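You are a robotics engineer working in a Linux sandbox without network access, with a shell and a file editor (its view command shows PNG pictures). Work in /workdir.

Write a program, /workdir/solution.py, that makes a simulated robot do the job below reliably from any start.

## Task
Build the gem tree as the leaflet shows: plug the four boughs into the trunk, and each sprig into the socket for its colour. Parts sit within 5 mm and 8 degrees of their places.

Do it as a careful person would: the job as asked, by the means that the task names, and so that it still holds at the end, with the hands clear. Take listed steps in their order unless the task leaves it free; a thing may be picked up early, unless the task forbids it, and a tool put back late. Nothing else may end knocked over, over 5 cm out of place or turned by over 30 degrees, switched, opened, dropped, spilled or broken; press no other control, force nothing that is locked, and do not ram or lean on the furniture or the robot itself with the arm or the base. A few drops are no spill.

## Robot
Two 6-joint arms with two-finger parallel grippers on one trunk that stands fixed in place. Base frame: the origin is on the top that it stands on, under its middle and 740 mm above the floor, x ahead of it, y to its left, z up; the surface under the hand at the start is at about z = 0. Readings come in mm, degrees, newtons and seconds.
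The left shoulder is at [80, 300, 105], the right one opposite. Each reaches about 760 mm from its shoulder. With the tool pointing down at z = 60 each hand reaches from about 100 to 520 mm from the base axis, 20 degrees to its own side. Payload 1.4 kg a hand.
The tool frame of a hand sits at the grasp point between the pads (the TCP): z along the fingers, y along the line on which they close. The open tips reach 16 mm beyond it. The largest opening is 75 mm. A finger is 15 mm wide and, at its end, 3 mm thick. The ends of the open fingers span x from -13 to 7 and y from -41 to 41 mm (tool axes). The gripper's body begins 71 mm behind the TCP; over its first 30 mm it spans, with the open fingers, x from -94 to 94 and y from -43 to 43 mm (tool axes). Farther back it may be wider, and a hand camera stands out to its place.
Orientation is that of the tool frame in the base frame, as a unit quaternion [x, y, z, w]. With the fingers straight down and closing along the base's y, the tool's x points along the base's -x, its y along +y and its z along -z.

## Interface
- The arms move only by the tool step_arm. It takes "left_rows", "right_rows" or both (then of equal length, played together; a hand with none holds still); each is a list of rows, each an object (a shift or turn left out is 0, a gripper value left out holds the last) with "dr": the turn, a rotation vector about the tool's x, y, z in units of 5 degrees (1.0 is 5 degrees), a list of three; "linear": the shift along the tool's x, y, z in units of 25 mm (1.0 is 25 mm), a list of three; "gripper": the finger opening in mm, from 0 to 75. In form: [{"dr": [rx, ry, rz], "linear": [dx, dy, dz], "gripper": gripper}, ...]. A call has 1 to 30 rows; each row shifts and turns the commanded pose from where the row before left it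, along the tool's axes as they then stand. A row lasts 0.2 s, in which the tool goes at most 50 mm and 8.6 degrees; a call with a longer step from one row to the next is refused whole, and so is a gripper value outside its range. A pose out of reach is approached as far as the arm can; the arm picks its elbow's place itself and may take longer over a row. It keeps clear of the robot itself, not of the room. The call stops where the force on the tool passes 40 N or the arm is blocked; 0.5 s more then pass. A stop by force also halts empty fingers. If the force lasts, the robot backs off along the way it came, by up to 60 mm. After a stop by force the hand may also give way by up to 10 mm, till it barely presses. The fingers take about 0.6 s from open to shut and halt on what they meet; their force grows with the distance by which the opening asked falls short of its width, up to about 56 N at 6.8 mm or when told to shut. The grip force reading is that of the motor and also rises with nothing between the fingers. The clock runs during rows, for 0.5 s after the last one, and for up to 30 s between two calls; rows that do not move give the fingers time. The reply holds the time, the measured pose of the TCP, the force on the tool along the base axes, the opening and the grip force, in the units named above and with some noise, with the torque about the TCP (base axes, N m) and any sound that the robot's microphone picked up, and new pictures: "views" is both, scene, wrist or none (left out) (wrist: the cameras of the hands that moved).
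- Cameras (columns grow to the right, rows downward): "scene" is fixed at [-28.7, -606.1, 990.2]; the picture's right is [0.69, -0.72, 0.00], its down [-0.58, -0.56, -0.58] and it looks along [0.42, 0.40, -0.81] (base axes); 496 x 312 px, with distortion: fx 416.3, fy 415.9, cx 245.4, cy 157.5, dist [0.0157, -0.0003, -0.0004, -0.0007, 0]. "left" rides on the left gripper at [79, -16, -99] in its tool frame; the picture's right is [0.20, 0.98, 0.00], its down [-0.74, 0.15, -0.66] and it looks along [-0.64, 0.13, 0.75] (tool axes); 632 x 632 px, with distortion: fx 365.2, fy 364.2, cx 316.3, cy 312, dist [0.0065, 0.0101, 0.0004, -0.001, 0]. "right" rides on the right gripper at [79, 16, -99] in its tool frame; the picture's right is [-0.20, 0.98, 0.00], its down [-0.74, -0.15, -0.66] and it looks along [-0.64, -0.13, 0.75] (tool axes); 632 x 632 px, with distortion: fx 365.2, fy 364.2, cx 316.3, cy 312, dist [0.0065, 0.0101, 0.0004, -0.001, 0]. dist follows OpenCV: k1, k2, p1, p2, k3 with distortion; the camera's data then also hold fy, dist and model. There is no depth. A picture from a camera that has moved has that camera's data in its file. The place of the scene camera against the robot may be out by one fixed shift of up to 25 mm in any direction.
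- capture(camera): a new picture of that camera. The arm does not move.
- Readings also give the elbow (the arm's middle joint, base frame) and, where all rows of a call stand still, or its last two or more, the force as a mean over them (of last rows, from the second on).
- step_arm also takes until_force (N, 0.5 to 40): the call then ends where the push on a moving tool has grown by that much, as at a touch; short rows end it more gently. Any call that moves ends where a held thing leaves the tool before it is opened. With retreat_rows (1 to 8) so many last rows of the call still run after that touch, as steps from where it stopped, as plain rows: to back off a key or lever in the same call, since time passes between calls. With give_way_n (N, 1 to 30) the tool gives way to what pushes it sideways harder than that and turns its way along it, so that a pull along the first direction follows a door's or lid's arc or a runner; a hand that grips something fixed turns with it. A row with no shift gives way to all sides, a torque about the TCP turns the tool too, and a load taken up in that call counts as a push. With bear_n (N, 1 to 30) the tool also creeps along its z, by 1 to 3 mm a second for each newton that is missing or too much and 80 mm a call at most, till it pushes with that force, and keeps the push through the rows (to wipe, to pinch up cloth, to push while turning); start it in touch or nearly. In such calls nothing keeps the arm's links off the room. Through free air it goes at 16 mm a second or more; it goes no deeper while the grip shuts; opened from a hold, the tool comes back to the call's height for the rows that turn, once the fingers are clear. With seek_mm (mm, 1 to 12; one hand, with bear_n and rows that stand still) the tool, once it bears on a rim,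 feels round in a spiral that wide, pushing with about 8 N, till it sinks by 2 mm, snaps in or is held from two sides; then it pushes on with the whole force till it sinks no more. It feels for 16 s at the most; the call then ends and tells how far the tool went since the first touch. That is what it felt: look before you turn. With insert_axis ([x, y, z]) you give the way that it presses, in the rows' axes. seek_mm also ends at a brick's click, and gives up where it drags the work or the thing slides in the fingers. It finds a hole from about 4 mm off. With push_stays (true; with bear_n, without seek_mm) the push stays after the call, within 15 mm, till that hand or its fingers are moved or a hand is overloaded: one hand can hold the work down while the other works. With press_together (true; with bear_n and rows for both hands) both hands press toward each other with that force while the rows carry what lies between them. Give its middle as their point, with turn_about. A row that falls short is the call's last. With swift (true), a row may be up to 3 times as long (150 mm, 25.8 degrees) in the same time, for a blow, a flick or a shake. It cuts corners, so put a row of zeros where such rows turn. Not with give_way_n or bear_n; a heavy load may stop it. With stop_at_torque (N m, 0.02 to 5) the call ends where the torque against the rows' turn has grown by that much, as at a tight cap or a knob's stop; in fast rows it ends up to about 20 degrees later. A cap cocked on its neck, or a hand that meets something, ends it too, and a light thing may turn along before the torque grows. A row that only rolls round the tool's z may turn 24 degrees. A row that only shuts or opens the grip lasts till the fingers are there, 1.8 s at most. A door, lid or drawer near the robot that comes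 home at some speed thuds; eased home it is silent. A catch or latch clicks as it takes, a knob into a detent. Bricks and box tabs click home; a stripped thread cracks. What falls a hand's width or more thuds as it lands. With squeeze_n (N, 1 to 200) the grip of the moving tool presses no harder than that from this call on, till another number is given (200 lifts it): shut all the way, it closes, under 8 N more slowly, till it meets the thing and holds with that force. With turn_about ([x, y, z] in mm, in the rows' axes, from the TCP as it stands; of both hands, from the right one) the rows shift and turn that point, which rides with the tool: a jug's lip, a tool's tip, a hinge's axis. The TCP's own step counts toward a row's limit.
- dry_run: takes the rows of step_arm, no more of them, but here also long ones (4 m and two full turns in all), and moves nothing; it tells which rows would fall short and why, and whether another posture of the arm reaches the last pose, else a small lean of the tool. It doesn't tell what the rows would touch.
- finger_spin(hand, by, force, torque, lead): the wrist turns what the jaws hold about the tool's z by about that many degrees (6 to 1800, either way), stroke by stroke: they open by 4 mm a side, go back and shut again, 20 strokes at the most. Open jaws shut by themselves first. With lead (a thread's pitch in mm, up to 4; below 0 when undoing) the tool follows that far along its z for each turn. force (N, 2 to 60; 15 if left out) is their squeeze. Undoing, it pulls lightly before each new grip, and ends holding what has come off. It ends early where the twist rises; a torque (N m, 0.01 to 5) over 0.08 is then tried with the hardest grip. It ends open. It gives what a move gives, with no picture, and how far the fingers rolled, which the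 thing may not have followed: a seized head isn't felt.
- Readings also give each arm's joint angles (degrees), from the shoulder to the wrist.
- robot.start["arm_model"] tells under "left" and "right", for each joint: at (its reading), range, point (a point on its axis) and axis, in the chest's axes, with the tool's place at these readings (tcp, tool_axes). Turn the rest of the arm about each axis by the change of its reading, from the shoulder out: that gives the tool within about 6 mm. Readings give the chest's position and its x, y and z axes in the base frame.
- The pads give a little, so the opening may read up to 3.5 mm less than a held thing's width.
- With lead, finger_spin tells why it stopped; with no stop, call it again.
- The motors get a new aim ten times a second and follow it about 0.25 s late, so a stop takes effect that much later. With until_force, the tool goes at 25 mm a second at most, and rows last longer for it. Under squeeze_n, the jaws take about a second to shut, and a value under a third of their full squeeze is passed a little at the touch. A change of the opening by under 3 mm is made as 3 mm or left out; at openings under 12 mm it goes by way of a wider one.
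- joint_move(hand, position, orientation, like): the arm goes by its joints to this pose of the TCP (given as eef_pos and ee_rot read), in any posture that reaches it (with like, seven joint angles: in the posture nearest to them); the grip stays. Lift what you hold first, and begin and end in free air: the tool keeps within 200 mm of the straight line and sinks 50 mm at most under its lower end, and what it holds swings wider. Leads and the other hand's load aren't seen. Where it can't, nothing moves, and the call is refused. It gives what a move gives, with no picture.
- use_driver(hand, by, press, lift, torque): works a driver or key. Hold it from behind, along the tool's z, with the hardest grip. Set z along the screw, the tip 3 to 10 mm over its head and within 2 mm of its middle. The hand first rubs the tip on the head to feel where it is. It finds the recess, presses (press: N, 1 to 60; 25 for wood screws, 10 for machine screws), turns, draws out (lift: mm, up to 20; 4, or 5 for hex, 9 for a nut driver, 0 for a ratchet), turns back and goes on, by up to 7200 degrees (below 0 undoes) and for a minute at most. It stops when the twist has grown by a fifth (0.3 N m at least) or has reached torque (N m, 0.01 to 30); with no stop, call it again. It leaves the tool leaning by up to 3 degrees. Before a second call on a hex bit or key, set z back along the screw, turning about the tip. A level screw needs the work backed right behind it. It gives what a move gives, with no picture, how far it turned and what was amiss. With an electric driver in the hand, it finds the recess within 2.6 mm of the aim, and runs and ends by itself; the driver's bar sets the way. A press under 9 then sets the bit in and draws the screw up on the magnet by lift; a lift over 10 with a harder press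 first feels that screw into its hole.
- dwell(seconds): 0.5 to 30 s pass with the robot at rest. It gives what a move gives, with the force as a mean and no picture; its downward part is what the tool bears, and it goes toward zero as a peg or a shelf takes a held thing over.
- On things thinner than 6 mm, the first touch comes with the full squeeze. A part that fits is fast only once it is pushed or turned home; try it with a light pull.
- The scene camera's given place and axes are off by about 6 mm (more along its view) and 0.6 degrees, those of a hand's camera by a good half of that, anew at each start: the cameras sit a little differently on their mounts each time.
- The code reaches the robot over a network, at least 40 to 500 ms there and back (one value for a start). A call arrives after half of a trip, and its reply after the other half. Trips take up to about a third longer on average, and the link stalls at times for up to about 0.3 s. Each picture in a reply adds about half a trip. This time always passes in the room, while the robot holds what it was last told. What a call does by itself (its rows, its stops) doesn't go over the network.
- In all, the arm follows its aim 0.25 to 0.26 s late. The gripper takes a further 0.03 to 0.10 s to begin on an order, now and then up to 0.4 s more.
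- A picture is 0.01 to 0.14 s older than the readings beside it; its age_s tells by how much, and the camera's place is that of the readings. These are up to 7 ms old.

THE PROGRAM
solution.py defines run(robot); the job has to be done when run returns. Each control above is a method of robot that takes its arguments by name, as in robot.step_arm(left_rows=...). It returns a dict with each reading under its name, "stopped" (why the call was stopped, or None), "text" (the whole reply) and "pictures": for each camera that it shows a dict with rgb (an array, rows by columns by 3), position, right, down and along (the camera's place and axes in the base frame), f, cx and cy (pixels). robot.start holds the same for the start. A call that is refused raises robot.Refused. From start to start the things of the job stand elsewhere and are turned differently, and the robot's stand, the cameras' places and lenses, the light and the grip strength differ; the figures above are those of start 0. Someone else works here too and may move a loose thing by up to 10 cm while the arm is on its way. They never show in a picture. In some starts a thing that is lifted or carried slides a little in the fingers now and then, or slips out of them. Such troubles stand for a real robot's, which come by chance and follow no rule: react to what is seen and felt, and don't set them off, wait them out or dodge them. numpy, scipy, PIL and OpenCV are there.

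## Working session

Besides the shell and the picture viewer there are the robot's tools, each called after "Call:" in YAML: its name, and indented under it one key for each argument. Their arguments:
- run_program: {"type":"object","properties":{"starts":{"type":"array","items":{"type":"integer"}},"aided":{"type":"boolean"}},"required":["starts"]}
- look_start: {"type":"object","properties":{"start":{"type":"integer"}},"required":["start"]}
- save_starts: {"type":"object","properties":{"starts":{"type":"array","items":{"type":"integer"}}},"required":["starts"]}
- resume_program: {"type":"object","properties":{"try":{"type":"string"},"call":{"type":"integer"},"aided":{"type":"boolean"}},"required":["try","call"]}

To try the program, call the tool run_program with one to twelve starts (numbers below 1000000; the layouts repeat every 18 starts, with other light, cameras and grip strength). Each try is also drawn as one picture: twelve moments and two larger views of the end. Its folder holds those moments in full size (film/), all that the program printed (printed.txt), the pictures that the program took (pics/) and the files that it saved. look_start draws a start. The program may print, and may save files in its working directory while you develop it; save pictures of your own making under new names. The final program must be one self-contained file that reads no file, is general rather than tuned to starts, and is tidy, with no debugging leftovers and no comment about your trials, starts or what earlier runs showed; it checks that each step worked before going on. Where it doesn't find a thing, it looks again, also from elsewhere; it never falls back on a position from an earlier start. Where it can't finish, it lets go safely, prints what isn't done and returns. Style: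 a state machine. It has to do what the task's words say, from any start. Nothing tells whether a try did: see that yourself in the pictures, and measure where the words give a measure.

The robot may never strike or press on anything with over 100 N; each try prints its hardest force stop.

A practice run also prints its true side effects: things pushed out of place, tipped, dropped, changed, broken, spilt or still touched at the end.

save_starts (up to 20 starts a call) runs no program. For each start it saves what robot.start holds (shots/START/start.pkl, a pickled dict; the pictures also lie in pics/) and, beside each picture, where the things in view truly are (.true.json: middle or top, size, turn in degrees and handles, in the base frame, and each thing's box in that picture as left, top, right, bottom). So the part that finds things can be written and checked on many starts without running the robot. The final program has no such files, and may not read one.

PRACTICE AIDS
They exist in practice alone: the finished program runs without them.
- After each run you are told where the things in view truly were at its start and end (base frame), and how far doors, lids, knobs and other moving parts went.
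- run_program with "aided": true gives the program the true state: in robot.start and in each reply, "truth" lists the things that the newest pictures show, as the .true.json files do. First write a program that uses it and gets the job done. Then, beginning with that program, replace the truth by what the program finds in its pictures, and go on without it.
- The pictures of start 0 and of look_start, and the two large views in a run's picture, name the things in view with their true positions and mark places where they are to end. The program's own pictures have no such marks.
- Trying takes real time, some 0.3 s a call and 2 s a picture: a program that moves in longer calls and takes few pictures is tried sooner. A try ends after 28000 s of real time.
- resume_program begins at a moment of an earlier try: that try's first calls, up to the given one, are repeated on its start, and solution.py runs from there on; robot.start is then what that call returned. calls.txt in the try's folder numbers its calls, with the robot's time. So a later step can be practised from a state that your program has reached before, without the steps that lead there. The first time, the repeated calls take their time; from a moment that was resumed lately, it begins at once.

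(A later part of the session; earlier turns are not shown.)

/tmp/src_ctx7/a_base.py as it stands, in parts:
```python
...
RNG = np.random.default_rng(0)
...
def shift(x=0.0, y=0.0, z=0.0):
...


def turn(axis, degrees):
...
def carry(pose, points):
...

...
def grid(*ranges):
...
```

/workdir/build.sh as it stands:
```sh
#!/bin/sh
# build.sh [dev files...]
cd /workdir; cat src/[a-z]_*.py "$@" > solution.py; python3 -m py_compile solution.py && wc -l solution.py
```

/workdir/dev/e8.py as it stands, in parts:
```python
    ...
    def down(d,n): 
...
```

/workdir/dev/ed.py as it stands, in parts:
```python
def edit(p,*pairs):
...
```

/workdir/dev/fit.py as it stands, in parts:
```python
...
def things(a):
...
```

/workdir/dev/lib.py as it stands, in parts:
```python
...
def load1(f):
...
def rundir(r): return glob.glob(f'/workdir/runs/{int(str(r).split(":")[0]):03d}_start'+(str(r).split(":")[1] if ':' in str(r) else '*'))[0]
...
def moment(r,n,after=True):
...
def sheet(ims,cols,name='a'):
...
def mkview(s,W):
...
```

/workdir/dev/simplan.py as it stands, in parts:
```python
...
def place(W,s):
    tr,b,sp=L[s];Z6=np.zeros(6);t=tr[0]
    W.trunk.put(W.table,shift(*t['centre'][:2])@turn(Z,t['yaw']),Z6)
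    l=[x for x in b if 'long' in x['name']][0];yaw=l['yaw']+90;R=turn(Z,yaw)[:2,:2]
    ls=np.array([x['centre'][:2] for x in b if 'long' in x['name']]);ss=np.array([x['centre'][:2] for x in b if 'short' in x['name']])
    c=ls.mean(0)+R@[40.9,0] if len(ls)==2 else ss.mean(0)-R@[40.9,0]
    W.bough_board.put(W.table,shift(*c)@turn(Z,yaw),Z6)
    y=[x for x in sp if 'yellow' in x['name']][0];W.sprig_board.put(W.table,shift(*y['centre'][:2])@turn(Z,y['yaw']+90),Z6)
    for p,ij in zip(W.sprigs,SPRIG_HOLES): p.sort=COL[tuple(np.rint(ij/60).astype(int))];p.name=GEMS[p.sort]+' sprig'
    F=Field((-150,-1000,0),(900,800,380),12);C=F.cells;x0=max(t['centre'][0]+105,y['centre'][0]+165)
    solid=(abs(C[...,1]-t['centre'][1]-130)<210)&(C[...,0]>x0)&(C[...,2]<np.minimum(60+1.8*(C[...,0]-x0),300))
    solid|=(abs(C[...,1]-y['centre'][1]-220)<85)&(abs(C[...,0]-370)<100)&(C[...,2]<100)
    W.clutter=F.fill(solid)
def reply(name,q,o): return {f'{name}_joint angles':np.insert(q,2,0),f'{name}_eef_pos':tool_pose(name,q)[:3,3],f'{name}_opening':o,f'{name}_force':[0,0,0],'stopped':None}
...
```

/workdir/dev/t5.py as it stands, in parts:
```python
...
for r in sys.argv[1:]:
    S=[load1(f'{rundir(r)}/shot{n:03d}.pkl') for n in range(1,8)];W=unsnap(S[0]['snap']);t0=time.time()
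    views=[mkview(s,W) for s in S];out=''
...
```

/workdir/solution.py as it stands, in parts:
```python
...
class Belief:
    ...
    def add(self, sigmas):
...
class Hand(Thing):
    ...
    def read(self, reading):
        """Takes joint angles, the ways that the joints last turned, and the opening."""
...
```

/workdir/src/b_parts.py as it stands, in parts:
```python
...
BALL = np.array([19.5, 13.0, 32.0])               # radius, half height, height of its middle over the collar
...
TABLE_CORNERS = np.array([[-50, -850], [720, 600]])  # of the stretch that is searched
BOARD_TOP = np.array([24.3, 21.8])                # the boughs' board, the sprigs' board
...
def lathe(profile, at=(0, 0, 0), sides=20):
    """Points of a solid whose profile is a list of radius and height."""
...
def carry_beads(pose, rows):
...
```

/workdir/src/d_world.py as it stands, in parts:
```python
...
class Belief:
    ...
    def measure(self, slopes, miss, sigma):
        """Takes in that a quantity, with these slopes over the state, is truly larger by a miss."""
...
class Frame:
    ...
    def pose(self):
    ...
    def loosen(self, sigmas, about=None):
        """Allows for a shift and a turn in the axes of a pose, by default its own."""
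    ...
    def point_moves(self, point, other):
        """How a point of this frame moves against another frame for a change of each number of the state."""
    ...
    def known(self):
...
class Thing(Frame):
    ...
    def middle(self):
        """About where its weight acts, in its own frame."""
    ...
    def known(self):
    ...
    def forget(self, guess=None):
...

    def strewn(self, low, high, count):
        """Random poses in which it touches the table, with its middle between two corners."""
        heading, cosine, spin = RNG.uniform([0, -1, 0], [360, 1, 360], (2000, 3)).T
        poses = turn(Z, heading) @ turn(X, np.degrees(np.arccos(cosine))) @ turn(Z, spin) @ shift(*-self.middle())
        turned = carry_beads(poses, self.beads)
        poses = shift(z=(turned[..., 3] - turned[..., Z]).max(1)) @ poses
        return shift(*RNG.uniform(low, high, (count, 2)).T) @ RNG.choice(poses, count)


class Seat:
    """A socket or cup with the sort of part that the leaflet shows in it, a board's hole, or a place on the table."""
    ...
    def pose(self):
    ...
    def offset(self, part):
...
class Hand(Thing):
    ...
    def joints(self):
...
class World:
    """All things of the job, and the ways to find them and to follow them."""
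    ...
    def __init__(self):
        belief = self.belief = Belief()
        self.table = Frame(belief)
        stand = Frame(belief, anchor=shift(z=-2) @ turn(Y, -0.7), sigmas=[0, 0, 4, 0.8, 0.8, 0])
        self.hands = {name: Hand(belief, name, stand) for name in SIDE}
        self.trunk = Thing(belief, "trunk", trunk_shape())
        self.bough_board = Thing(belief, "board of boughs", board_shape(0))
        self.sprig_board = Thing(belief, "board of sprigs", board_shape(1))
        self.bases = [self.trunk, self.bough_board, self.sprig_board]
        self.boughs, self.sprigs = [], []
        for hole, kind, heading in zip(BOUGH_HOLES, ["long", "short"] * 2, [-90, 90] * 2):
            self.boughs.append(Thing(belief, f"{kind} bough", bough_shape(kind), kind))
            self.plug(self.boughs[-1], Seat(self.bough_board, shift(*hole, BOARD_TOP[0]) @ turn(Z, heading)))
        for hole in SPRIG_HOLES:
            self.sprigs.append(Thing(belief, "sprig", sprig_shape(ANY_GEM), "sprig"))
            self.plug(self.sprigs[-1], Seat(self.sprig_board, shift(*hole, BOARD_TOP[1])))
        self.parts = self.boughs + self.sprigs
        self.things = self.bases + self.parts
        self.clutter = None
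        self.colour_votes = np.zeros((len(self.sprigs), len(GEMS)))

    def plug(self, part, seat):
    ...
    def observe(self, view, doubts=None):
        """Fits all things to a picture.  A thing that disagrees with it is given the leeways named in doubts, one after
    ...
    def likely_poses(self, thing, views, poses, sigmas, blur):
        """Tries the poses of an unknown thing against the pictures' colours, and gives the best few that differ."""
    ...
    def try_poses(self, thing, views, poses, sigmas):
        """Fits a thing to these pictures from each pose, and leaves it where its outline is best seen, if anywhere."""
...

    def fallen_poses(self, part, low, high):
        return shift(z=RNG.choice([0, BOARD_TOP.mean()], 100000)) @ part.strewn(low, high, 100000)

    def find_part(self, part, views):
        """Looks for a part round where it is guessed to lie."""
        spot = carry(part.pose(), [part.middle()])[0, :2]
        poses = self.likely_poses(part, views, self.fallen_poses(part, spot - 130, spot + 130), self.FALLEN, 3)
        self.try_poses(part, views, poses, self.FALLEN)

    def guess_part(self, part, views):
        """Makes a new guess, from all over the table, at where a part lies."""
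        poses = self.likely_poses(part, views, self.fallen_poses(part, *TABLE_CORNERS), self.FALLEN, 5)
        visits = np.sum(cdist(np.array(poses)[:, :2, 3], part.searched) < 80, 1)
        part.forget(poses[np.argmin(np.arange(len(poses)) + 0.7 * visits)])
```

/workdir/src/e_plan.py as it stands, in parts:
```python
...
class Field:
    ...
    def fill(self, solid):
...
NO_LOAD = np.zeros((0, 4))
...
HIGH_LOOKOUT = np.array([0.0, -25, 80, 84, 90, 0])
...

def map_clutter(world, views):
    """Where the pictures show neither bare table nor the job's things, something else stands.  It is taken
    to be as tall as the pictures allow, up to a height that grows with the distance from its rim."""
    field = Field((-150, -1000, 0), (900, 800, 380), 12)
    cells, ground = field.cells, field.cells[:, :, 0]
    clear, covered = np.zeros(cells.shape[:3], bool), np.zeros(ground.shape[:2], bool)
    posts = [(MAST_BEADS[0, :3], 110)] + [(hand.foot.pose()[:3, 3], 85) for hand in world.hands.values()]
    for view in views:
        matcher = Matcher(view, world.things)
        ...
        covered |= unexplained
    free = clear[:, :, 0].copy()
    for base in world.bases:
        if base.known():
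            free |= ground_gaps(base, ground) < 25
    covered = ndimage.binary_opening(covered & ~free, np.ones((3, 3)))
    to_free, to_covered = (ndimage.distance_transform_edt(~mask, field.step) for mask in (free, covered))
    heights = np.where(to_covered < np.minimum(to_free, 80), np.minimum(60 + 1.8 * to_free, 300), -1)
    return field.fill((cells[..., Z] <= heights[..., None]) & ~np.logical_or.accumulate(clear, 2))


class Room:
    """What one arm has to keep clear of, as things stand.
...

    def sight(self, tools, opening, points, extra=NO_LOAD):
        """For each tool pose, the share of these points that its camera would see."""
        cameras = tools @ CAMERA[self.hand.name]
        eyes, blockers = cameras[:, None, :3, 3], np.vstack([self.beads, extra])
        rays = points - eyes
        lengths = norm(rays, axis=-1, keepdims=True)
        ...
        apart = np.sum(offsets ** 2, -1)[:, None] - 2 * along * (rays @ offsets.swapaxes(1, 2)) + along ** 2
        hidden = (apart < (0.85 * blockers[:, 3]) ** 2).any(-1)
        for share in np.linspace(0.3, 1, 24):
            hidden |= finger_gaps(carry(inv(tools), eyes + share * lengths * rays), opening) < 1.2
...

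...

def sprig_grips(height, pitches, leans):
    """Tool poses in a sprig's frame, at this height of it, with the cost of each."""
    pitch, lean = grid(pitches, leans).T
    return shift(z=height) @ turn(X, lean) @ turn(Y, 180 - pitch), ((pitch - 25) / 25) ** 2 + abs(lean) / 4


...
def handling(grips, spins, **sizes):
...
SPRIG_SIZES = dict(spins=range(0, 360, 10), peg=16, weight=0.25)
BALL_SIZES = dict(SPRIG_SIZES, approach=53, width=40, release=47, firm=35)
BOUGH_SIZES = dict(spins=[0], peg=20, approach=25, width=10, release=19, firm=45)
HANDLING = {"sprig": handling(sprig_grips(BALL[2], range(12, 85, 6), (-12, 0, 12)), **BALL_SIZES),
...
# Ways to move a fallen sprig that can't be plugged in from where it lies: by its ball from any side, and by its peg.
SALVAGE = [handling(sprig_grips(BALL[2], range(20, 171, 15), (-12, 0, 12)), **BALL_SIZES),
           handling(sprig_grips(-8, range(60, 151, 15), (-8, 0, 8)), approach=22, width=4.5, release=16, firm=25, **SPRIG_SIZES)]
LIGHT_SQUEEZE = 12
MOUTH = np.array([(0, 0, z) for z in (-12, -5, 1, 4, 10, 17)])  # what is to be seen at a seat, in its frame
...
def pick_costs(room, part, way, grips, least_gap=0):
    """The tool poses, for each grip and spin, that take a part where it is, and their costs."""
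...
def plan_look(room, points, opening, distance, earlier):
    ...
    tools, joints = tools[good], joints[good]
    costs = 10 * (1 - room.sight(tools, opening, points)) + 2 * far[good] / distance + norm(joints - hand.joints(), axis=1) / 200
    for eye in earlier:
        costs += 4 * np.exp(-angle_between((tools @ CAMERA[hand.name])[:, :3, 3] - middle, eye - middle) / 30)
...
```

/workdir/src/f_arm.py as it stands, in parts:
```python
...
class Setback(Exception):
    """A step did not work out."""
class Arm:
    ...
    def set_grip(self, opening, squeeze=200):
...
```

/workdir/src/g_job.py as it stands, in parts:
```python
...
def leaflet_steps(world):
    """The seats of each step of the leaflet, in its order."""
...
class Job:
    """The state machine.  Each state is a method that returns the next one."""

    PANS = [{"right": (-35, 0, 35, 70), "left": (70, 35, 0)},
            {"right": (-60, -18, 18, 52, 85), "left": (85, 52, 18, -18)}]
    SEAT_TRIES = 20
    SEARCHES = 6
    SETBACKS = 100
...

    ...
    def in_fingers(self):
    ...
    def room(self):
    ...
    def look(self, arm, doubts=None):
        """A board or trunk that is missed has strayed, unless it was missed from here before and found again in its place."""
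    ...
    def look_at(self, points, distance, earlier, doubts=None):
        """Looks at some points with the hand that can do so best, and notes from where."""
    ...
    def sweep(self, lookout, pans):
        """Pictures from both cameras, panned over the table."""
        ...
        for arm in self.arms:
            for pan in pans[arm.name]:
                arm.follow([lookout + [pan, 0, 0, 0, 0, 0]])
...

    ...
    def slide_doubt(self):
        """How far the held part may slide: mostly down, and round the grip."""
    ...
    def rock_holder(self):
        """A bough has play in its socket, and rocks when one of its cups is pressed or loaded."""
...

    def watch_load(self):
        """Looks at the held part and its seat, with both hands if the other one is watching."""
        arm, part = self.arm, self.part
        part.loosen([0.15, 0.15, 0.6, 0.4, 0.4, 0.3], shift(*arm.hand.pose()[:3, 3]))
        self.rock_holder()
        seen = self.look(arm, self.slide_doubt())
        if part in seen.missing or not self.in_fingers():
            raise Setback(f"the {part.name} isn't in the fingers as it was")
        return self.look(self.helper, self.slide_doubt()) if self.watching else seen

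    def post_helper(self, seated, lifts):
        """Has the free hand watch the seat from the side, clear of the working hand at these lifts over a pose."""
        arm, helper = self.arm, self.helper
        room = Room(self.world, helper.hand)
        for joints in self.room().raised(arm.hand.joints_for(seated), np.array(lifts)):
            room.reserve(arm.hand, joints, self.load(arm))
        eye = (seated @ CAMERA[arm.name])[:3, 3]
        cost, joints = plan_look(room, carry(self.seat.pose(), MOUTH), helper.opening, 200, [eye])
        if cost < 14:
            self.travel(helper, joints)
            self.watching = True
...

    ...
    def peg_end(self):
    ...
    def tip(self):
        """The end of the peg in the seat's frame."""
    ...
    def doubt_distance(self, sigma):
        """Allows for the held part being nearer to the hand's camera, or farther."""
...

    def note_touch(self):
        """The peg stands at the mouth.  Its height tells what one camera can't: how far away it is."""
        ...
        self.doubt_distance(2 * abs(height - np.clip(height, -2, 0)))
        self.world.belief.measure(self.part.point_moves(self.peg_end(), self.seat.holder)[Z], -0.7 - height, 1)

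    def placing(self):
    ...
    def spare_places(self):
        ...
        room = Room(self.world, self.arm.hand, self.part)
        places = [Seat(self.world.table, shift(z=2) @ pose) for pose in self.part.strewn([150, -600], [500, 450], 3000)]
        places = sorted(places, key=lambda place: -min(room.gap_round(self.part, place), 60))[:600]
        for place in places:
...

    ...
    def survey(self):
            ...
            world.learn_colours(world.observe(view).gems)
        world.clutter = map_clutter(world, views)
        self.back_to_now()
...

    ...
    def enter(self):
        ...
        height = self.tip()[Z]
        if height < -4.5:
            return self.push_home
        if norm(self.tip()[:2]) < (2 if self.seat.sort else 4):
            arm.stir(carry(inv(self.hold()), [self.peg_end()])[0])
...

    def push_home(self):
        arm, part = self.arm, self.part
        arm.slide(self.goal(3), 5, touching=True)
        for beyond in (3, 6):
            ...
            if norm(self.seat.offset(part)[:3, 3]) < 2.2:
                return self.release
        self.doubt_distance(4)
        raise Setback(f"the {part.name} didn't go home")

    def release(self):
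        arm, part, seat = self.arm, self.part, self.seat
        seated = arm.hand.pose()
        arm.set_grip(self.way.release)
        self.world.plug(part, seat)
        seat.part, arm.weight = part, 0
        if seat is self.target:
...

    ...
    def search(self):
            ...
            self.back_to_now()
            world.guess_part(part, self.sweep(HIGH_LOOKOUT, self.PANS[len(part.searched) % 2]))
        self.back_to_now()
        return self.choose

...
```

View /workdir/v/a.png

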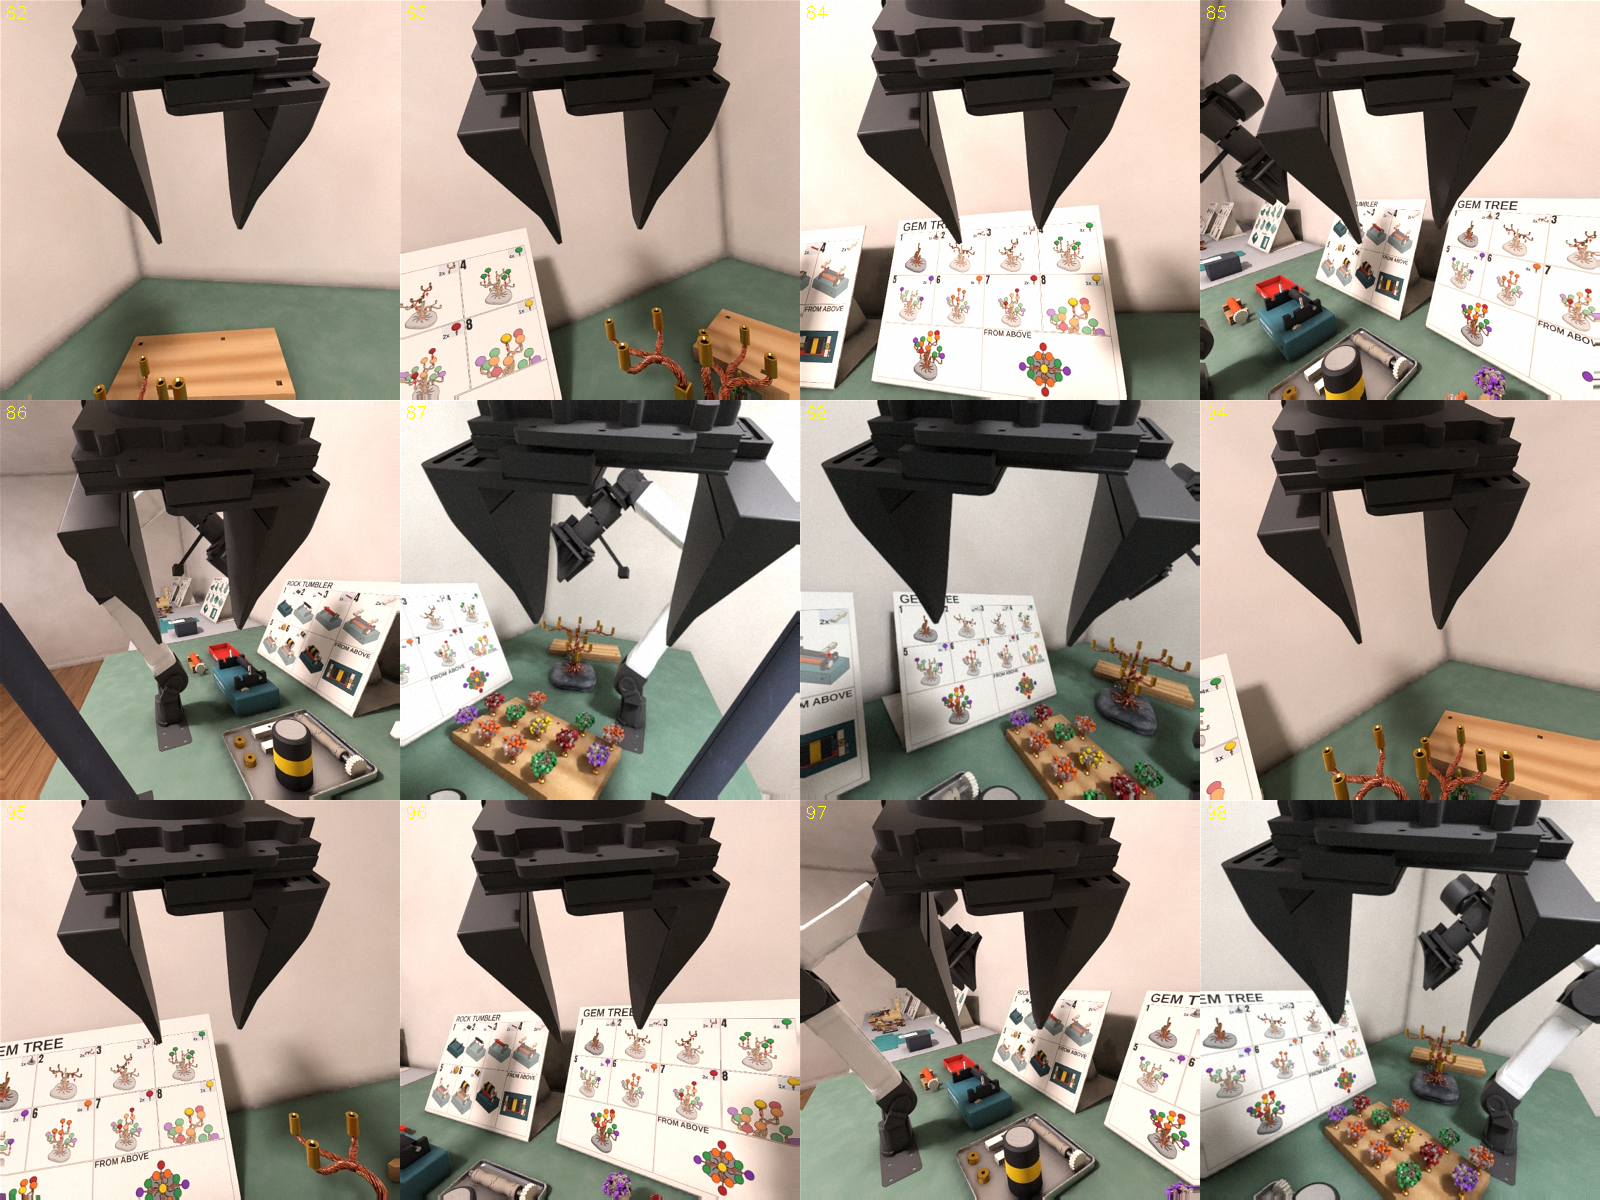

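```bash
cd /workdir/dev; cat > t9.py <<'EOF'
from lib import *
for a in sys.argv[1:]:
    r,n=a.split('/');W,v,p,s=moment(r,int(n));print(a,p.known(),p.pose()[:3,3],p.pose()[:3,2])
    for name,h,pit,lean,back,op in [('ball',32,range(20,171,15),(-12,0,12),0,53),('ball8',32,range(20,171,15),(-24,-12,0,12,24),8,53),('peg',-8,range(60,151,15),(-8,0,8),0,22),('peg9',-8,range(45,181,15),(-16,-8,0,8,16),9,22),('collar9',1,range(45,181,15),(-16,-8,0,8,16),9,24)]:
        g,c=sprig_grips(h,pit,lean);g=g@shift(z=-back);way=handling((g,c),approach=op,**SPRIG_SIZES);out=[]
        for hand in W.hands.values():
            poses,costs=pick_costs(Room(W,hand,p),p,way,way.grips,-4);out.append(f'{hand.name} {np.isfinite(costs).sum()} {costs.min():.1f}')
        print('  ',name,out)
EOF
python3 t9.py 23:11/84 23:1/139
```

```text
23:11/84 True [ 194.96 -196.25   21.8 ] [-0.01 -0.    1.  ]
   ball ['right 115 1.1', 'left 92 3.8']
   ball8 ['right 156 0.9', 'left 140 3.3']
   peg ['right 0 inf', 'left 0 inf']
   peg9 ['right 0 inf', 'left 0 inf']
   collar9 ['right 0 inf', 'left 0 inf']
23:1/139 True [152.41 -14.67  21.77] [ 0.01 -0.    1.  ]
   ball ['right 160 1.4', 'left 135 1.3']
   ball8 ['right 234 0.9', 'left 201 0.9']
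   peg ['right 0 inf', 'left 0 inf']
   peg9 ['right 0 inf', 'left 0 inf']
   collar9 ['right 0 inf', 'left 0 inf']
```

```bash
cd /workdir/dev; sed -i 's/W,v,p,s=moment(r,int(n));print/W,v,p,s=moment(r,int(n));p=[q for q in W.sprigs if q.parent is W.table][0];print/' t9.py; python3 t9.py 23:11/84 23:1/139
```

```text
23:11/84 True [ 438.19 -311.6    21.83] [-0.99  0.15  0.02]
   ball ['right 0 inf', 'left 0 inf']
   ball8 ['right 0 inf', 'left 0 inf']
   peg ['right 0 inf', 'left 0 inf']
   peg9 ['right 0 inf', 'left 0 inf']
   collar9 ['right 0 inf', 'left 0 inf']
23:1/139 True [ 415.41 -101.7     8.36] [-0.71 -0.55  0.43]
   ball ['right 0 inf', 'left 0 inf']
   ball8 ['right 0 inf', 'left 10 12.5']
   peg ['right 0 inf', 'left 0 inf']
   peg9 ['right 0 inf', 'left 1 32.7']
   collar9 ['right 0 inf', 'left 6 20.6']
```

```bash
cd /workdir; cat > /tmp/e2.py <<'EOF'
import sys; sys.path.insert(0,'/workdir/dev')
from ed import edit
edit('src/d_world.py',
(('''    def fallen_poses(self, part, low, high):''',None),'''    def fallen_poses(self, part, low, high):
        """Poses on the table or on a board's height, but not inside other things."""
        poses = shift(z=RNG.choice([0, BOARD_TOP.mean()], 100000)) @ part.strewn(low, high, 100000)
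        return poses[np.argsort(self.clutter(poses[:, :3, 3]) < 5, kind="stable")]

    def find_part(self, part, views):
        """Looks for a part round where it is guessed to lie."""
        spot = carry(part.pose(), [part.middle()])[0, :2]
        poses = self.likely_poses(part, views, self.fallen_poses(part, spot - 130, spot + 130), self.FALLEN, 3)
        self.try_poses(part, views, poses, self.FALLEN)

    def guess_part(self, part, views):
        """Makes a new guess at where a part lies, on the stretches of the table that haven't been searched closely."""
        poses = self.fallen_poses(part, *TABLE_CORNERS)
        fresh = (cdist(poses[:, :2, 3], part.searched).min(1) > 90) & (self.clutter(poses[:, :3, 3]) > 5)
        part.forget(self.likely_poses(part, views, poses[fresh], self.FALLEN, 5)[0])
'''),
('''        """Poses on the table or on a board's height, but not inside other things."""
        poses = shift(z=RNG.choice([0, BOARD_TOP.mean()], 100000)) @ part.strewn(low, high, 100000)
        return poses[np.argsort(self.clutter(poses[:, :3, 3]) < 5, kind="stable")]
''','''        return shift(z=RNG.choice([0, BOARD_TOP.mean()], 100000)) @ part.strewn(low, high, 100000)
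'''),
('''        self.clutter = None
''','''        self.clutter = self.bare_spots = None
'''),
('''    def strewn(self, low, high, count):
        """Random poses in which it touches the table, with its middle between two corners."""''',
'''    def strewn(self, spots):
        """Random poses in which it touches the table, with its middle over these spots."""'''),
('''        return shift(*RNG.uniform(low, high, (count, 2)).T) @ RNG.choice(poses, count)''','''        return shift(*spots.T) @ RNG.choice(poses, len(spots))'''),
('''part.strewn(low, high, 100000)''','''part.strewn(RNG.uniform(low, high, (100000, 2)))'''))
edit('src/e_plan.py',
('''    return field.fill((cells[..., Z] <= heights[..., None]) & ~np.logical_or.accumulate(clear, 2))
''','''    world.clutter = field.fill((cells[..., Z] <= heights[..., None]) & ~np.logical_or.accumulate(clear, 2))
    world.bare_spots = ground[ndimage.binary_erosion(free, iterations=2), :2]
'''),
('''    def sight(self, tools, opening, points, extra=NO_LOAD):
        """For each tool pose, the share of these points that its camera would see."""''',
'''    def sight(self, tools, opening, points, extra=NO_LOAD, slack=0):
        """For each tool pose, the share of these points that its camera would see, with some slack past things."""'''),
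('''        hidden = (apart < (0.85 * blockers[:, 3]) ** 2).any(-1)
''','''        hidden = (apart < (0.85 * blockers[:, 3] + np.clip((lengths - along - 15) / 6, 0, slack)) ** 2).any(-1)
'''),
('''    costs = 10 * (1 - room.sight(tools, opening, points)) + 2 * far[good] / distance + norm(joints - hand.joints(), axis=1) / 200
''','''    seen = 0.7 * room.sight(tools, opening, points) + 0.3 * room.sight(tools, opening, points, slack=7)
    costs = 10 * (1 - seen) + 2 * far[good] / distance + norm(joints - hand.joints(), axis=1) / 200
'''),
('''def sprig_grips(height, pitches, leans):
    """Tool poses in a sprig's frame, at this height of it, with the cost of each."""
    pitch, lean = grid(pitches, leans).T
    return shift(z=height) @ turn(X, lean) @ turn(Y, 180 - pitch), ((pitch - 25) / 25) ** 2 + abs(lean) / 4
''','''def sprig_grips(height, pitches, leans, backs=(0,)):
    """Tool poses in a sprig's frame, at this height of it, with the cost of each."""
    pitch, lean, back = grid(pitches, leans, backs).T
    grips = shift(z=height) @ turn(X, lean) @ turn(Y, 180 - pitch) @ shift(z=-back)
    return grips, ((pitch - 25) / 25) ** 2 + abs(lean) / 4 + back / 2
'''),
(('''SALVAGE = [''','''LIGHT_SQUEEZE'''),'''SALVAGE = [handling(sprig_grips(BALL[2], range(20, 171, 15), range(-24, 25, 12), (0, 8)), **BALL_SIZES),
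           handling(sprig_grips(-8, range(60, 151, 15), (-8, 0, 8), (0, 6)), **PEG_SIZES)]
'''),
('''BOUGH_SIZES = ''','''PEG_SIZES = dict(SPRIG_SIZES, approach=22, width=6.5, release=16, firm=25)
BOUGH_SIZES = '''))
edit('src/g_job.py',
('world.clutter = map_clutter(world, views)','map_clutter(world, views)'),
(('''    def watch_load(self):''','''    def post_helper'''),'''    def watch_load(self):
        """Looks at the held part and its seat, with both hands if the other one is watching."""
        part, holder = self.part, self.seat.holder
        part.loosen([0.15, 0.15, 0.6, 0.4, 0.4, 0.3], shift(*self.arm.hand.pose()[:3, 3]))
        self.rock_holder()
        doubts = {**self.slide_doubt(), **{holder: [(World.RISEN,)] for _ in [0] if holder in self.world.boughs}}
        seen = self.look(self.arm, doubts)
        if part in seen.missing or not self.in_fingers():
            raise Setback(f"the {part.name} isn't in the fingers as it was")
        if holder in seen.missing and holder in self.world.boughs:
            holder.home.part = None
            holder.forget()
            raise Setback(f"the {holder.name} has left its socket")
        self.centre_peg()
        if self.watching:
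            seen = self.look(self.helper, self.slide_doubt())
            self.centre_peg()
        return seen

'''),
('''        doubts = {**self.slide_doubt(), **{holder: [(World.RISEN,)] for _ in [0] if holder in self.world.boughs}}
        seen = self.look(self.arm, doubts)
''','''        doubts = self.slide_doubt()
        if holder in self.world.boughs:
            doubts[holder] = [(World.RISEN,)]
        seen = self.look(self.arm, doubts)
'''),
('''    def note_touch(self):''','''    def note_tip(self, axis, place, sigma):
        """Takes in where the end of the peg must be along an axis of the seat."""
        moves = self.seat.pose()[:3, axis] @ self.part.point_moves(self.peg_end(), self.seat.holder)
        self.world.belief.measure(moves, place - self.tip()[axis], sigma)

    def centre_peg(self):
        """A peg that is down in its hole can't be off to the side."""
        if self.tip()[Z] < -3.5 and norm(self.tip()[:2]) < 6:
            for axis in X, Y:
                self.note_tip(axis, 0, 0.4)

    def note_touch(self):'''),
('''        self.world.belief.measure(self.part.point_moves(self.peg_end(), self.seat.holder)[Z], -0.7 - height, 1)
''','''        self.note_tip(Z, -0.7, 1)
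'''),
('''        if height < -4.5:
            return self.push_home
''','''        if height < -4.5 and norm(self.tip()[:2]) < 4:
            return self.push_home
'''),
('''    def push_home(self):
''','''    def push_home(self):
        """Pushes the part down.  A sprig that sticks deep in its cup is let go to sink, since it might pull the bough out."""
'''),
('''                return self.release
        self.doubt_distance(4)
''','''                return self.release
        if part.kind == "sprig" and self.tip()[Z] < -9 and norm(self.tip()[:2]) < 2:
            return self.release
        self.doubt_distance(4)
'''),
('''        seated = arm.hand.pose()
        arm.set_grip(self.way.release)
        self.world.plug(part, seat)
''','''        seated, short = arm.hand.pose(), seat.offset(part)[Z, 3]
        arm.set_grip(self.way.release)
        self.world.plug(part, seat)
        part.loosen([0, 0, short, 0, 0, 0])
'''),
('''        places = [Seat(self.world.table, shift(z=2) @ pose) for pose in self.part.strewn([150, -600], [500, 450], 3000)]
''','''        spots = self.world.bare_spots[cdist(self.world.bare_spots, [hand.foot.anchor[:2, 3] for hand in self.world.hands.values()]).min(1) < 480]
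        places = [Seat(self.world.table, shift(z=2) @ pose) for pose in self.part.strewn(RNG.choice(spots, 3000))]
'''),
('''        spots = self.world.bare_spots[cdist(self.world.bare_spots, [hand.foot.anchor[:2, 3] for hand in self.world.hands.values()]).min(1) < 480]
''','''        spots = self.world.bare_spots[norm(self.world.bare_spots - self.arm.hand.foot.anchor[:2, 3], axis=1) < 480]
'''),
('''            world.guess_part(part, self.sweep(HIGH_LOOKOUT, self.PANS[len(part.searched) % 2]))
''','''            looks = [self.look_at(lathe([(110, 20)], spot, 8), 380, []) for spot in self.SEARCH_SPOTS]
            world.guess_part(part, [seen.view for seen in looks])
'''),
('''    SEAT_TRIES = 20
''','''    SEARCH_SPOTS = [(x, y, 0) for y in range(-650, 400, 250) for x in (130, 380)]
    SEAT_TRIES = 20
'''))
EOF
python3 /tmp/e2.py && ./build.sh && grep -n "map_clutter\|strewn" dev/*.py src/*.py | cut -c1-140
```

```text
2107 solution.py
src/d_world.py:115:    def strewn(self, spots):
src/d_world.py:508:        return shift(z=RNG.choice([0, BOARD_TOP.mean()], 100000)) @ part.strewn(RNG.uniform(low, high, (100000, 2)))
src/e_plan.py:76:def map_clutter(world, views):
src/g_job.py:297:        places = [Seat(self.world.table, shift(z=2) @ pose) for pose in self.part.strewn(RNG.choice(spots, 3000))]
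src/g_job.py:340:        map_clutter(world, views)
```

```bash
cd /workdir/dev; cat > t10.py <<'EOF'
from lib import *
ims=[]
for r in sys.argv[1:]:
    W,v,p,s=moment(r,7);views=[mkview(x,W) for x in [load1(f'{rundir(r)}/shot{n:03d}.pkl') for n in range(1,8)]]
    map_clutter(W,views)
    D=W.clutter.distances;h=(D<=0).sum(2)*12
    im=cv2.applyColorMap(np.clip(h*255/300,0,255).astype(np.uint8),cv2.COLORMAP_JET);im[h==0]=255
    for x,y in W.bare_spots: im[(x+150)//12,(y+1000)//12]=(150,230,150)
    k=4;im=cv2.resize(im,None,fx=k,fy=k,interpolation=cv2.INTER_NEAREST)
    for t in W.things:
        if t.known():
            for b in carry_beads(t.pose(),t.beads): cv2.circle(im,(int((b[1]+1000)/12*k),int((b[0]+150)/12*k)),max(1,int(b[3]/12*k)),(0,0,0),-1)
    for y in (-300,300): cv2.circle(im,(int((y+1000)/12*k),int(210/12*k)),15,(0,0,255),1)
    im=im[::-1,::-1].copy();cv2.putText(im,r,(5,340),0,.5,(0,0,0));ims.append(im)
sheet(ims,2)
EOF
python3 t10.py 23:11 23:0 23:2 23:6
```

```text
(no output)
```

View /workdir/v/a.png

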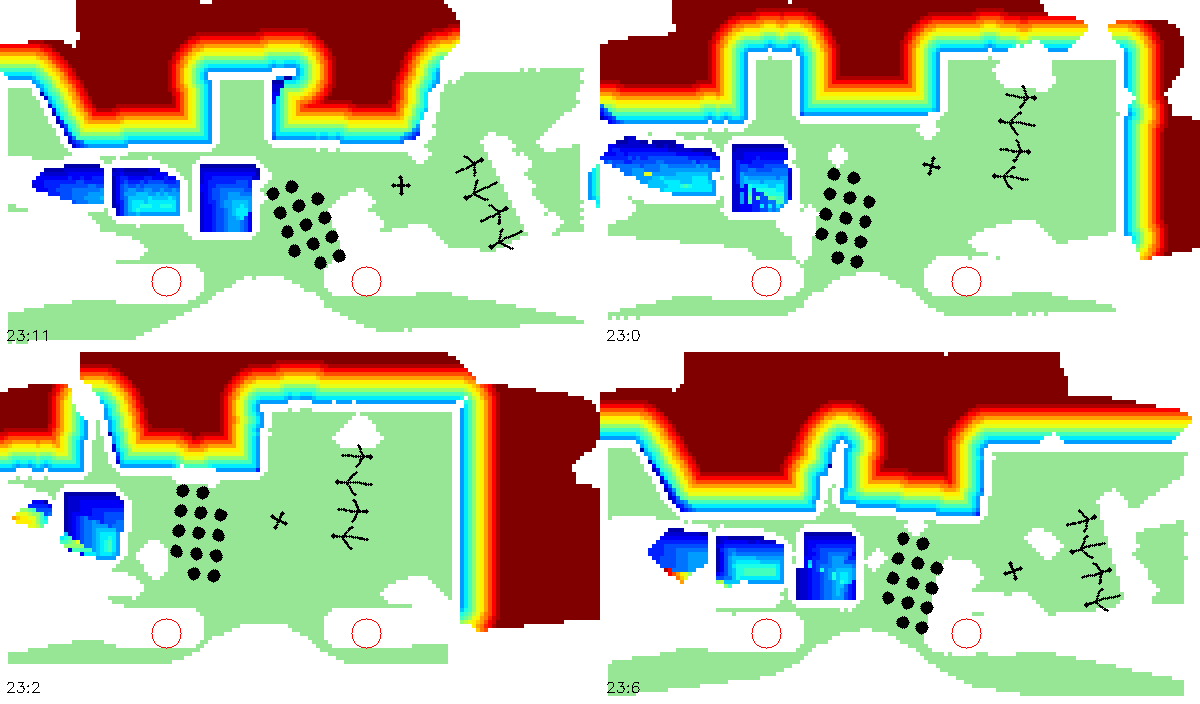

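```bash
cd /workdir; cat > /tmp/e3.py <<'EOF'
import sys; sys.path.insert(0,'/workdir/dev')
from ed import edit
edit('src/e_plan.py',
('''    world.bare_spots = ground[ndimage.binary_erosion(free, iterations=2), :2]
''','''    inland = ndimage.distance_transform_edt(free)
    world.bare_spots = ground[inland >= np.percentile(inland[free], 55), :2]
'''))
edit('src/g_job.py',
('''        spots = self.world.bare_spots[norm(self.world.bare_spots - self.arm.hand.foot.anchor[:2, 3], axis=1) < 480]
''','''        handy = self.arm.hand.foot.anchor[:2, 3] + [250, 0]
        spots = sorted(self.world.bare_spots, key=lambda spot: norm(spot - handy))[:900]
'''),
(('''    PANS = [{''','''    SEARCH_SPOTS'''),'''    SWEEPS = [(-35, 0, 35, 70), (-60, -18, 18, 52, 85)]
'''),
('for pan in pans[arm.name]:','for pan in pans:'),('self.PANS','self.SWEEPS'))
EOF
python3 /tmp/e3.py; cd dev; sed -i 's/^    W.clutter=F.fill(solid)/    W.clutter=F.fill(solid);W.bare_spots=grid(range(150,400,12),range(-600,300,12))/' simplan.py
cat > t11.py <<'EOF'
# replay the watch_load sequence of 23:0 with the peg constraint
from lib import *
import lib
r='23:0'
for seq in ([199,200,201,202,203,204,205,206],[209,210,211,212,213,214,215,216]):
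  for use in (0,1):
    W,v,p,s=moment(r,seq[0],False);j=Job.__new__(Job);j.world=W;j.part=p;j.tries=0
    j.arm=SimpleNamespace(hand=W.hands['right']);j.seat=min(sum(leaflet_steps(W),[]),key=lambda s:norm(s.offset(p)[:3,3]) if s.holder.known() else 1e9);out=[]
    for n in seq:
        s=load1(f'{rundir(r)}/shot{n:03d}.pkl');v=mkview(s,W)
        if s['hand']=='right': p.loosen([0.15,0.15,0.6,0.4,0.4,0.3],shift(*j.arm.hand.pose()[:3,3]));j.rock_holder()
        if n%10 in(3,5): p.loosen([0.4,0.4,1,1,1,1])
        W.observe(v,j.slide_doubt())
        if use: j.centre_peg()
        out.append(f'{n}{j.tip().round(1)}')
    print(use,*out)
EOF
python3 t11.py
```

```text
0 199[ 0.1 -0.4  4.6] 200[ 0.1 -0.5  4.6] 201[ 0.1 -0.4 -6.4] 202[-0.  -0.7 -6.2] 203[ -0.   -0.1 -14.6] 204[ -0.   -0.5 -14.6] 205[  0.   -0.5 -14.1] 206[  0.   -0.3 -14.2]
1 199[ 0.1 -0.4  4.6] 200[ 0.2 -0.5  4.6] 201[ 0.1 -0.2 -6.6] 202[ 0.  -0.1 -6.5] 203[  0.    0.1 -14.6] 204[  0.   -0.  -14.6] 205[  0.   -0.  -14.3] 206[  0.   -0.  -14.3]
0 209[-0.1 -0.7  3. ] 210[-0.1 -0.7  3.3] 211[-0.3 -0.5 -6.8] 212[-0.2 -0.8 -6.7] 213[ -0.3   0.3 -10.6] 214[ -0.4   0.3 -10.6] 215[ -1.    1.9 -11.3] 216[ -1.5   2.7 -11.6]
1 209[-0.1 -0.7  3. ] 210[-0.1 -0.6  3.2] 211[-0.3 -0.3 -7.1] 212[-0.2 -0.2 -7.1] 213[ -0.2   0.2 -10.3] 214[ -0.2   0.2 -10.4] 215[ -0.3   0.5 -10.7] 216[ -0.2   0.4 -10.8]
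```

```bash
cd /workdir; ./build.sh; python3 - <<'EOF'
import re,ast,collections
s=open('solution.py').read();t=ast.parse(s)
words=collections.Counter(re.findall(r'[A-Za-z_]\w*',s))
names=set()
for n in ast.walk(t):
    if isinstance(n,(ast.FunctionDef,ast.ClassDef)): names.add(n.name)
    if isinstance(n,ast.Name) and isinstance(n.ctx,ast.Store): names.add(n.id)
    if isinstance(n,ast.Attribute) and isinstance(n.ctx,ast.Store): names.add(n.attr)
    if isinstance(n,ast.alias): names.add(n.asname or n.name)
print('once:',[n for n in names if words[n]<2])
loads=collections.Counter(n.attr for n in ast.walk(t) if isinstance(n,ast.Attribute) and isinstance(n.ctx,ast.Load))
print('attr never read:',{n.attr for n in ast.walk(t) if isinstance(n,ast.Attribute) and isinstance(n.ctx,ast.Store) and not loads[n.attr]})
for f in ast.walk(t):
    if isinstance(f,ast.FunctionDef):
        st={n.id for n in ast.walk(f) if isinstance(n,ast.Name) and isinstance(n.ctx,ast.Store)}|{a.arg for a in f.args.args}
        ld={n.id for n in ast.walk(f) if isinstance(n,ast.Name) and isinstance(n.ctx,ast.Load)}
        if st-ld-{'_','self'}: print(f.name,st-ld-{'_','self'})
print(collections.Counter(min(len(l)//5*5,135) for l in s.split('\n') if len(l)>115))
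EOF
python3 -m pyflakes solution.py 2>&1 | head; awk 'length>126{print FILENAME":"FNR": "length}' src/*.py | tr '\n' ' '
```

```text
2108 solution.py
once: ['numbers', '__call__']
attr never read: {'numbers', 'force'}
Counter({115: 26, 120: 17, 125: 16, 130: 2})
python3.13: No module named pyflakes
src/c_see.py:78: 129 src/c_see.py:81: 128 src/f_arm.py:93: 130 src/f_arm.py:96: 130 src/g_job.py:126: 128 src/g_job.py:543: 129 
```

```bash
cd /workdir; awk 'length>120{print FILENAME":"FNR": "$0}' src/*.py
```

```text
src/b_parts.py:23: SIDE_LIMB = {"long": np.array([[27, 0.6, 21.8, 3.3], [38.1, 15.8, 20.6, 3], [46.7, 27.2, 19.4, 2.5], [53.4, 32, 23.5, 2.3]]),
src/b_parts.py:24:              "short": np.array([[21, 0, 20.3, 3.2], [28, 11.3, 22.4, 2.8], [33, 24.8, 20.3, 2.5], [37.7, 31.3, 24.7, 2.3]])}
src/b_parts.py:111:     return ([piece(peg(SQUARE_PEG, 4), BRASS, 0.1), piece(tube(SQUARE_COLLAR, (0, 0, SQUARE_COLLAR[1]), 4), BRASS, 0.15)]
src/c_see.py:57:         warp = cv2.initUndistortRectifyMap(lens, np.array(picture["dist"], float), None, lens, tuple(self.size), cv2.CV_32FC1)
src/c_see.py:78:             self.blurred[blur] = np.array([cv2.convertScaleAbs(cv2.GaussianBlur(m, (0, 0), blur), alpha=1.5) for m in self.maps])
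src/c_see.py:81:         return cv2.remap(self.blurred[blur].reshape(-1, self.size[0]), pixels[..., 0], rows, cv2.INTER_LINEAR) / np.float32(255)
src/c_see.py:134:         self.weights = np.interp(self.sigmas[self.piece], [0.5, 0.7, 1.5], [1, 0.5, 0]) * np.minimum(self.scale / 1.2, 1) ** 2
src/d_world.py:203:         moves[:, self.errors] = joint_twists(self.name, self.stand() @ joint_frames(self.name, self.joints())) @ self.effects
src/d_world.py:330:     IN_HOLE = {"long": [0.3, 0.3, 0.2, 1, 0.7, 1.5], "short": [0.3, 0.3, 0.2, 1, 0.7, 1.5], "sprig": [0.3, 0.3, 0.2, 1, 1, 0]}
src/d_world.py:362:         the other, and fitted again; if that doesn't help it is left out.  Tells the agreement, and what was left out."""
src/e_plan.py:18:         distances = ndimage.map_coordinates(self.distances, np.moveaxis((inside - self.low) / self.step, -1, 0), order=1)
src/e_plan.py:32: BODY_BEADS = np.array([[x, y, -88, 25] for x in (-68, -18) for y in (-24, 24)] + [[-44, 0, -128, 36], [85, 17, -107, 20]]
src/e_plan.py:73:     return [piece(points, OTHER, None) for points in [*spheres(rows)] + [carry(tool, part.points) for part in other.shape]]
src/e_plan.py:95:                 unexplained &= norm((ground + share * (matcher.camera[:3, 3] - ground) - post)[..., :2], axis=-1) > radius
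src/e_plan.py:136:         gaps = np.min([centres[..., Z], self.world.clutter(centres)] + [ground_gaps(g, centres) for g in self.grounds], 0)
src/e_plan.py:209:         """Joint angles to go through on the way to a goal, or None.  The gap kept grows with the distance from both ends."""
src/e_plan.py:215:             return self.clearance(joints, opening, load) >= np.minimum((end_gaps - 2 + margin / 150 * away).min(1), margin)
src/e_plan.py:220:             between = shares * ladders[0, rungs[0]] + (1 - shares) * ladders[1, rungs[1]] + RNG.normal(0, scatter, (70, 6))
src/f_arm.py:30:         slopes, finer = point_slopes(self.name, joints), reply[f"{self.name}_eef_pos"] - tool_pose(self.name, joints)[:3, 3]
src/f_arm.py:68:         joints = np.where(ways, true_joints - self.hand.joint_errors(self.hand.error_effects(true_joints, ways)), self.joints)
src/f_arm.py:93:         path = np.vstack([corners[:1]] + [np.linspace(a, b, 2 + int(abs(b - a).max()))[1:] for a, b in zip(corners, corners[1:])])
src/f_arm.py:96:         lengths = np.max([norm(steps[:, :3], axis=1), 5.5 * norm(steps[:, 3:], axis=1), 4 * abs(np.diff(path, axis=0)).max(1)], 0)
src/f_arm.py:129:             if norm(self.miss(goal, point) * [1, 1, 0.5]) < within and norm(to_vector(inv(goal) @ self.hand.pose())[3:]) < 1:
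src/g_job.py:123:         """A board or trunk that is missed has strayed, unless it was missed from here before and found again in its place."""
src/g_job.py:126:             if not any(difference(place, base.pose()) < 12 and difference(old_eye, eye) < 70 for place, old_eye in self.alarms):
src/g_job.py:183:             self.seat.holder.loosen([0.05, 0.05, 0, 1.5, 0.5, 0.5], self.seat.holder.pose() @ shift(z=-SQUARE_PEG[1] / 2))
src/g_job.py:343:             if not base.known() and (base is world.trunk or len(world.family(base)) > 1) and self.surveys < self.SEARCHES:
src/g_job.py:351:             self.look_round(np.array([seat.pose()[:3, 3] for seat in self.seats if seat.holder is self.world.trunk]), 210, 2)
src/g_job.py:368:             pair, cost = (seats.index(plan.seat), parts.index(plan.part)), plan.cost + 0.7 * (plan.hand is not self.arm.hand)
src/g_job.py:501:         """Pushes the part down.  A sprig that sticks deep in its cup is let go to sink, since it might pull the bough out."""
src/g_job.py:543:             costs = {seat: place_costs(room, self.part, self.way, seat.pose(), hold)[1].min() + seat.onward for seat in spares()}
```

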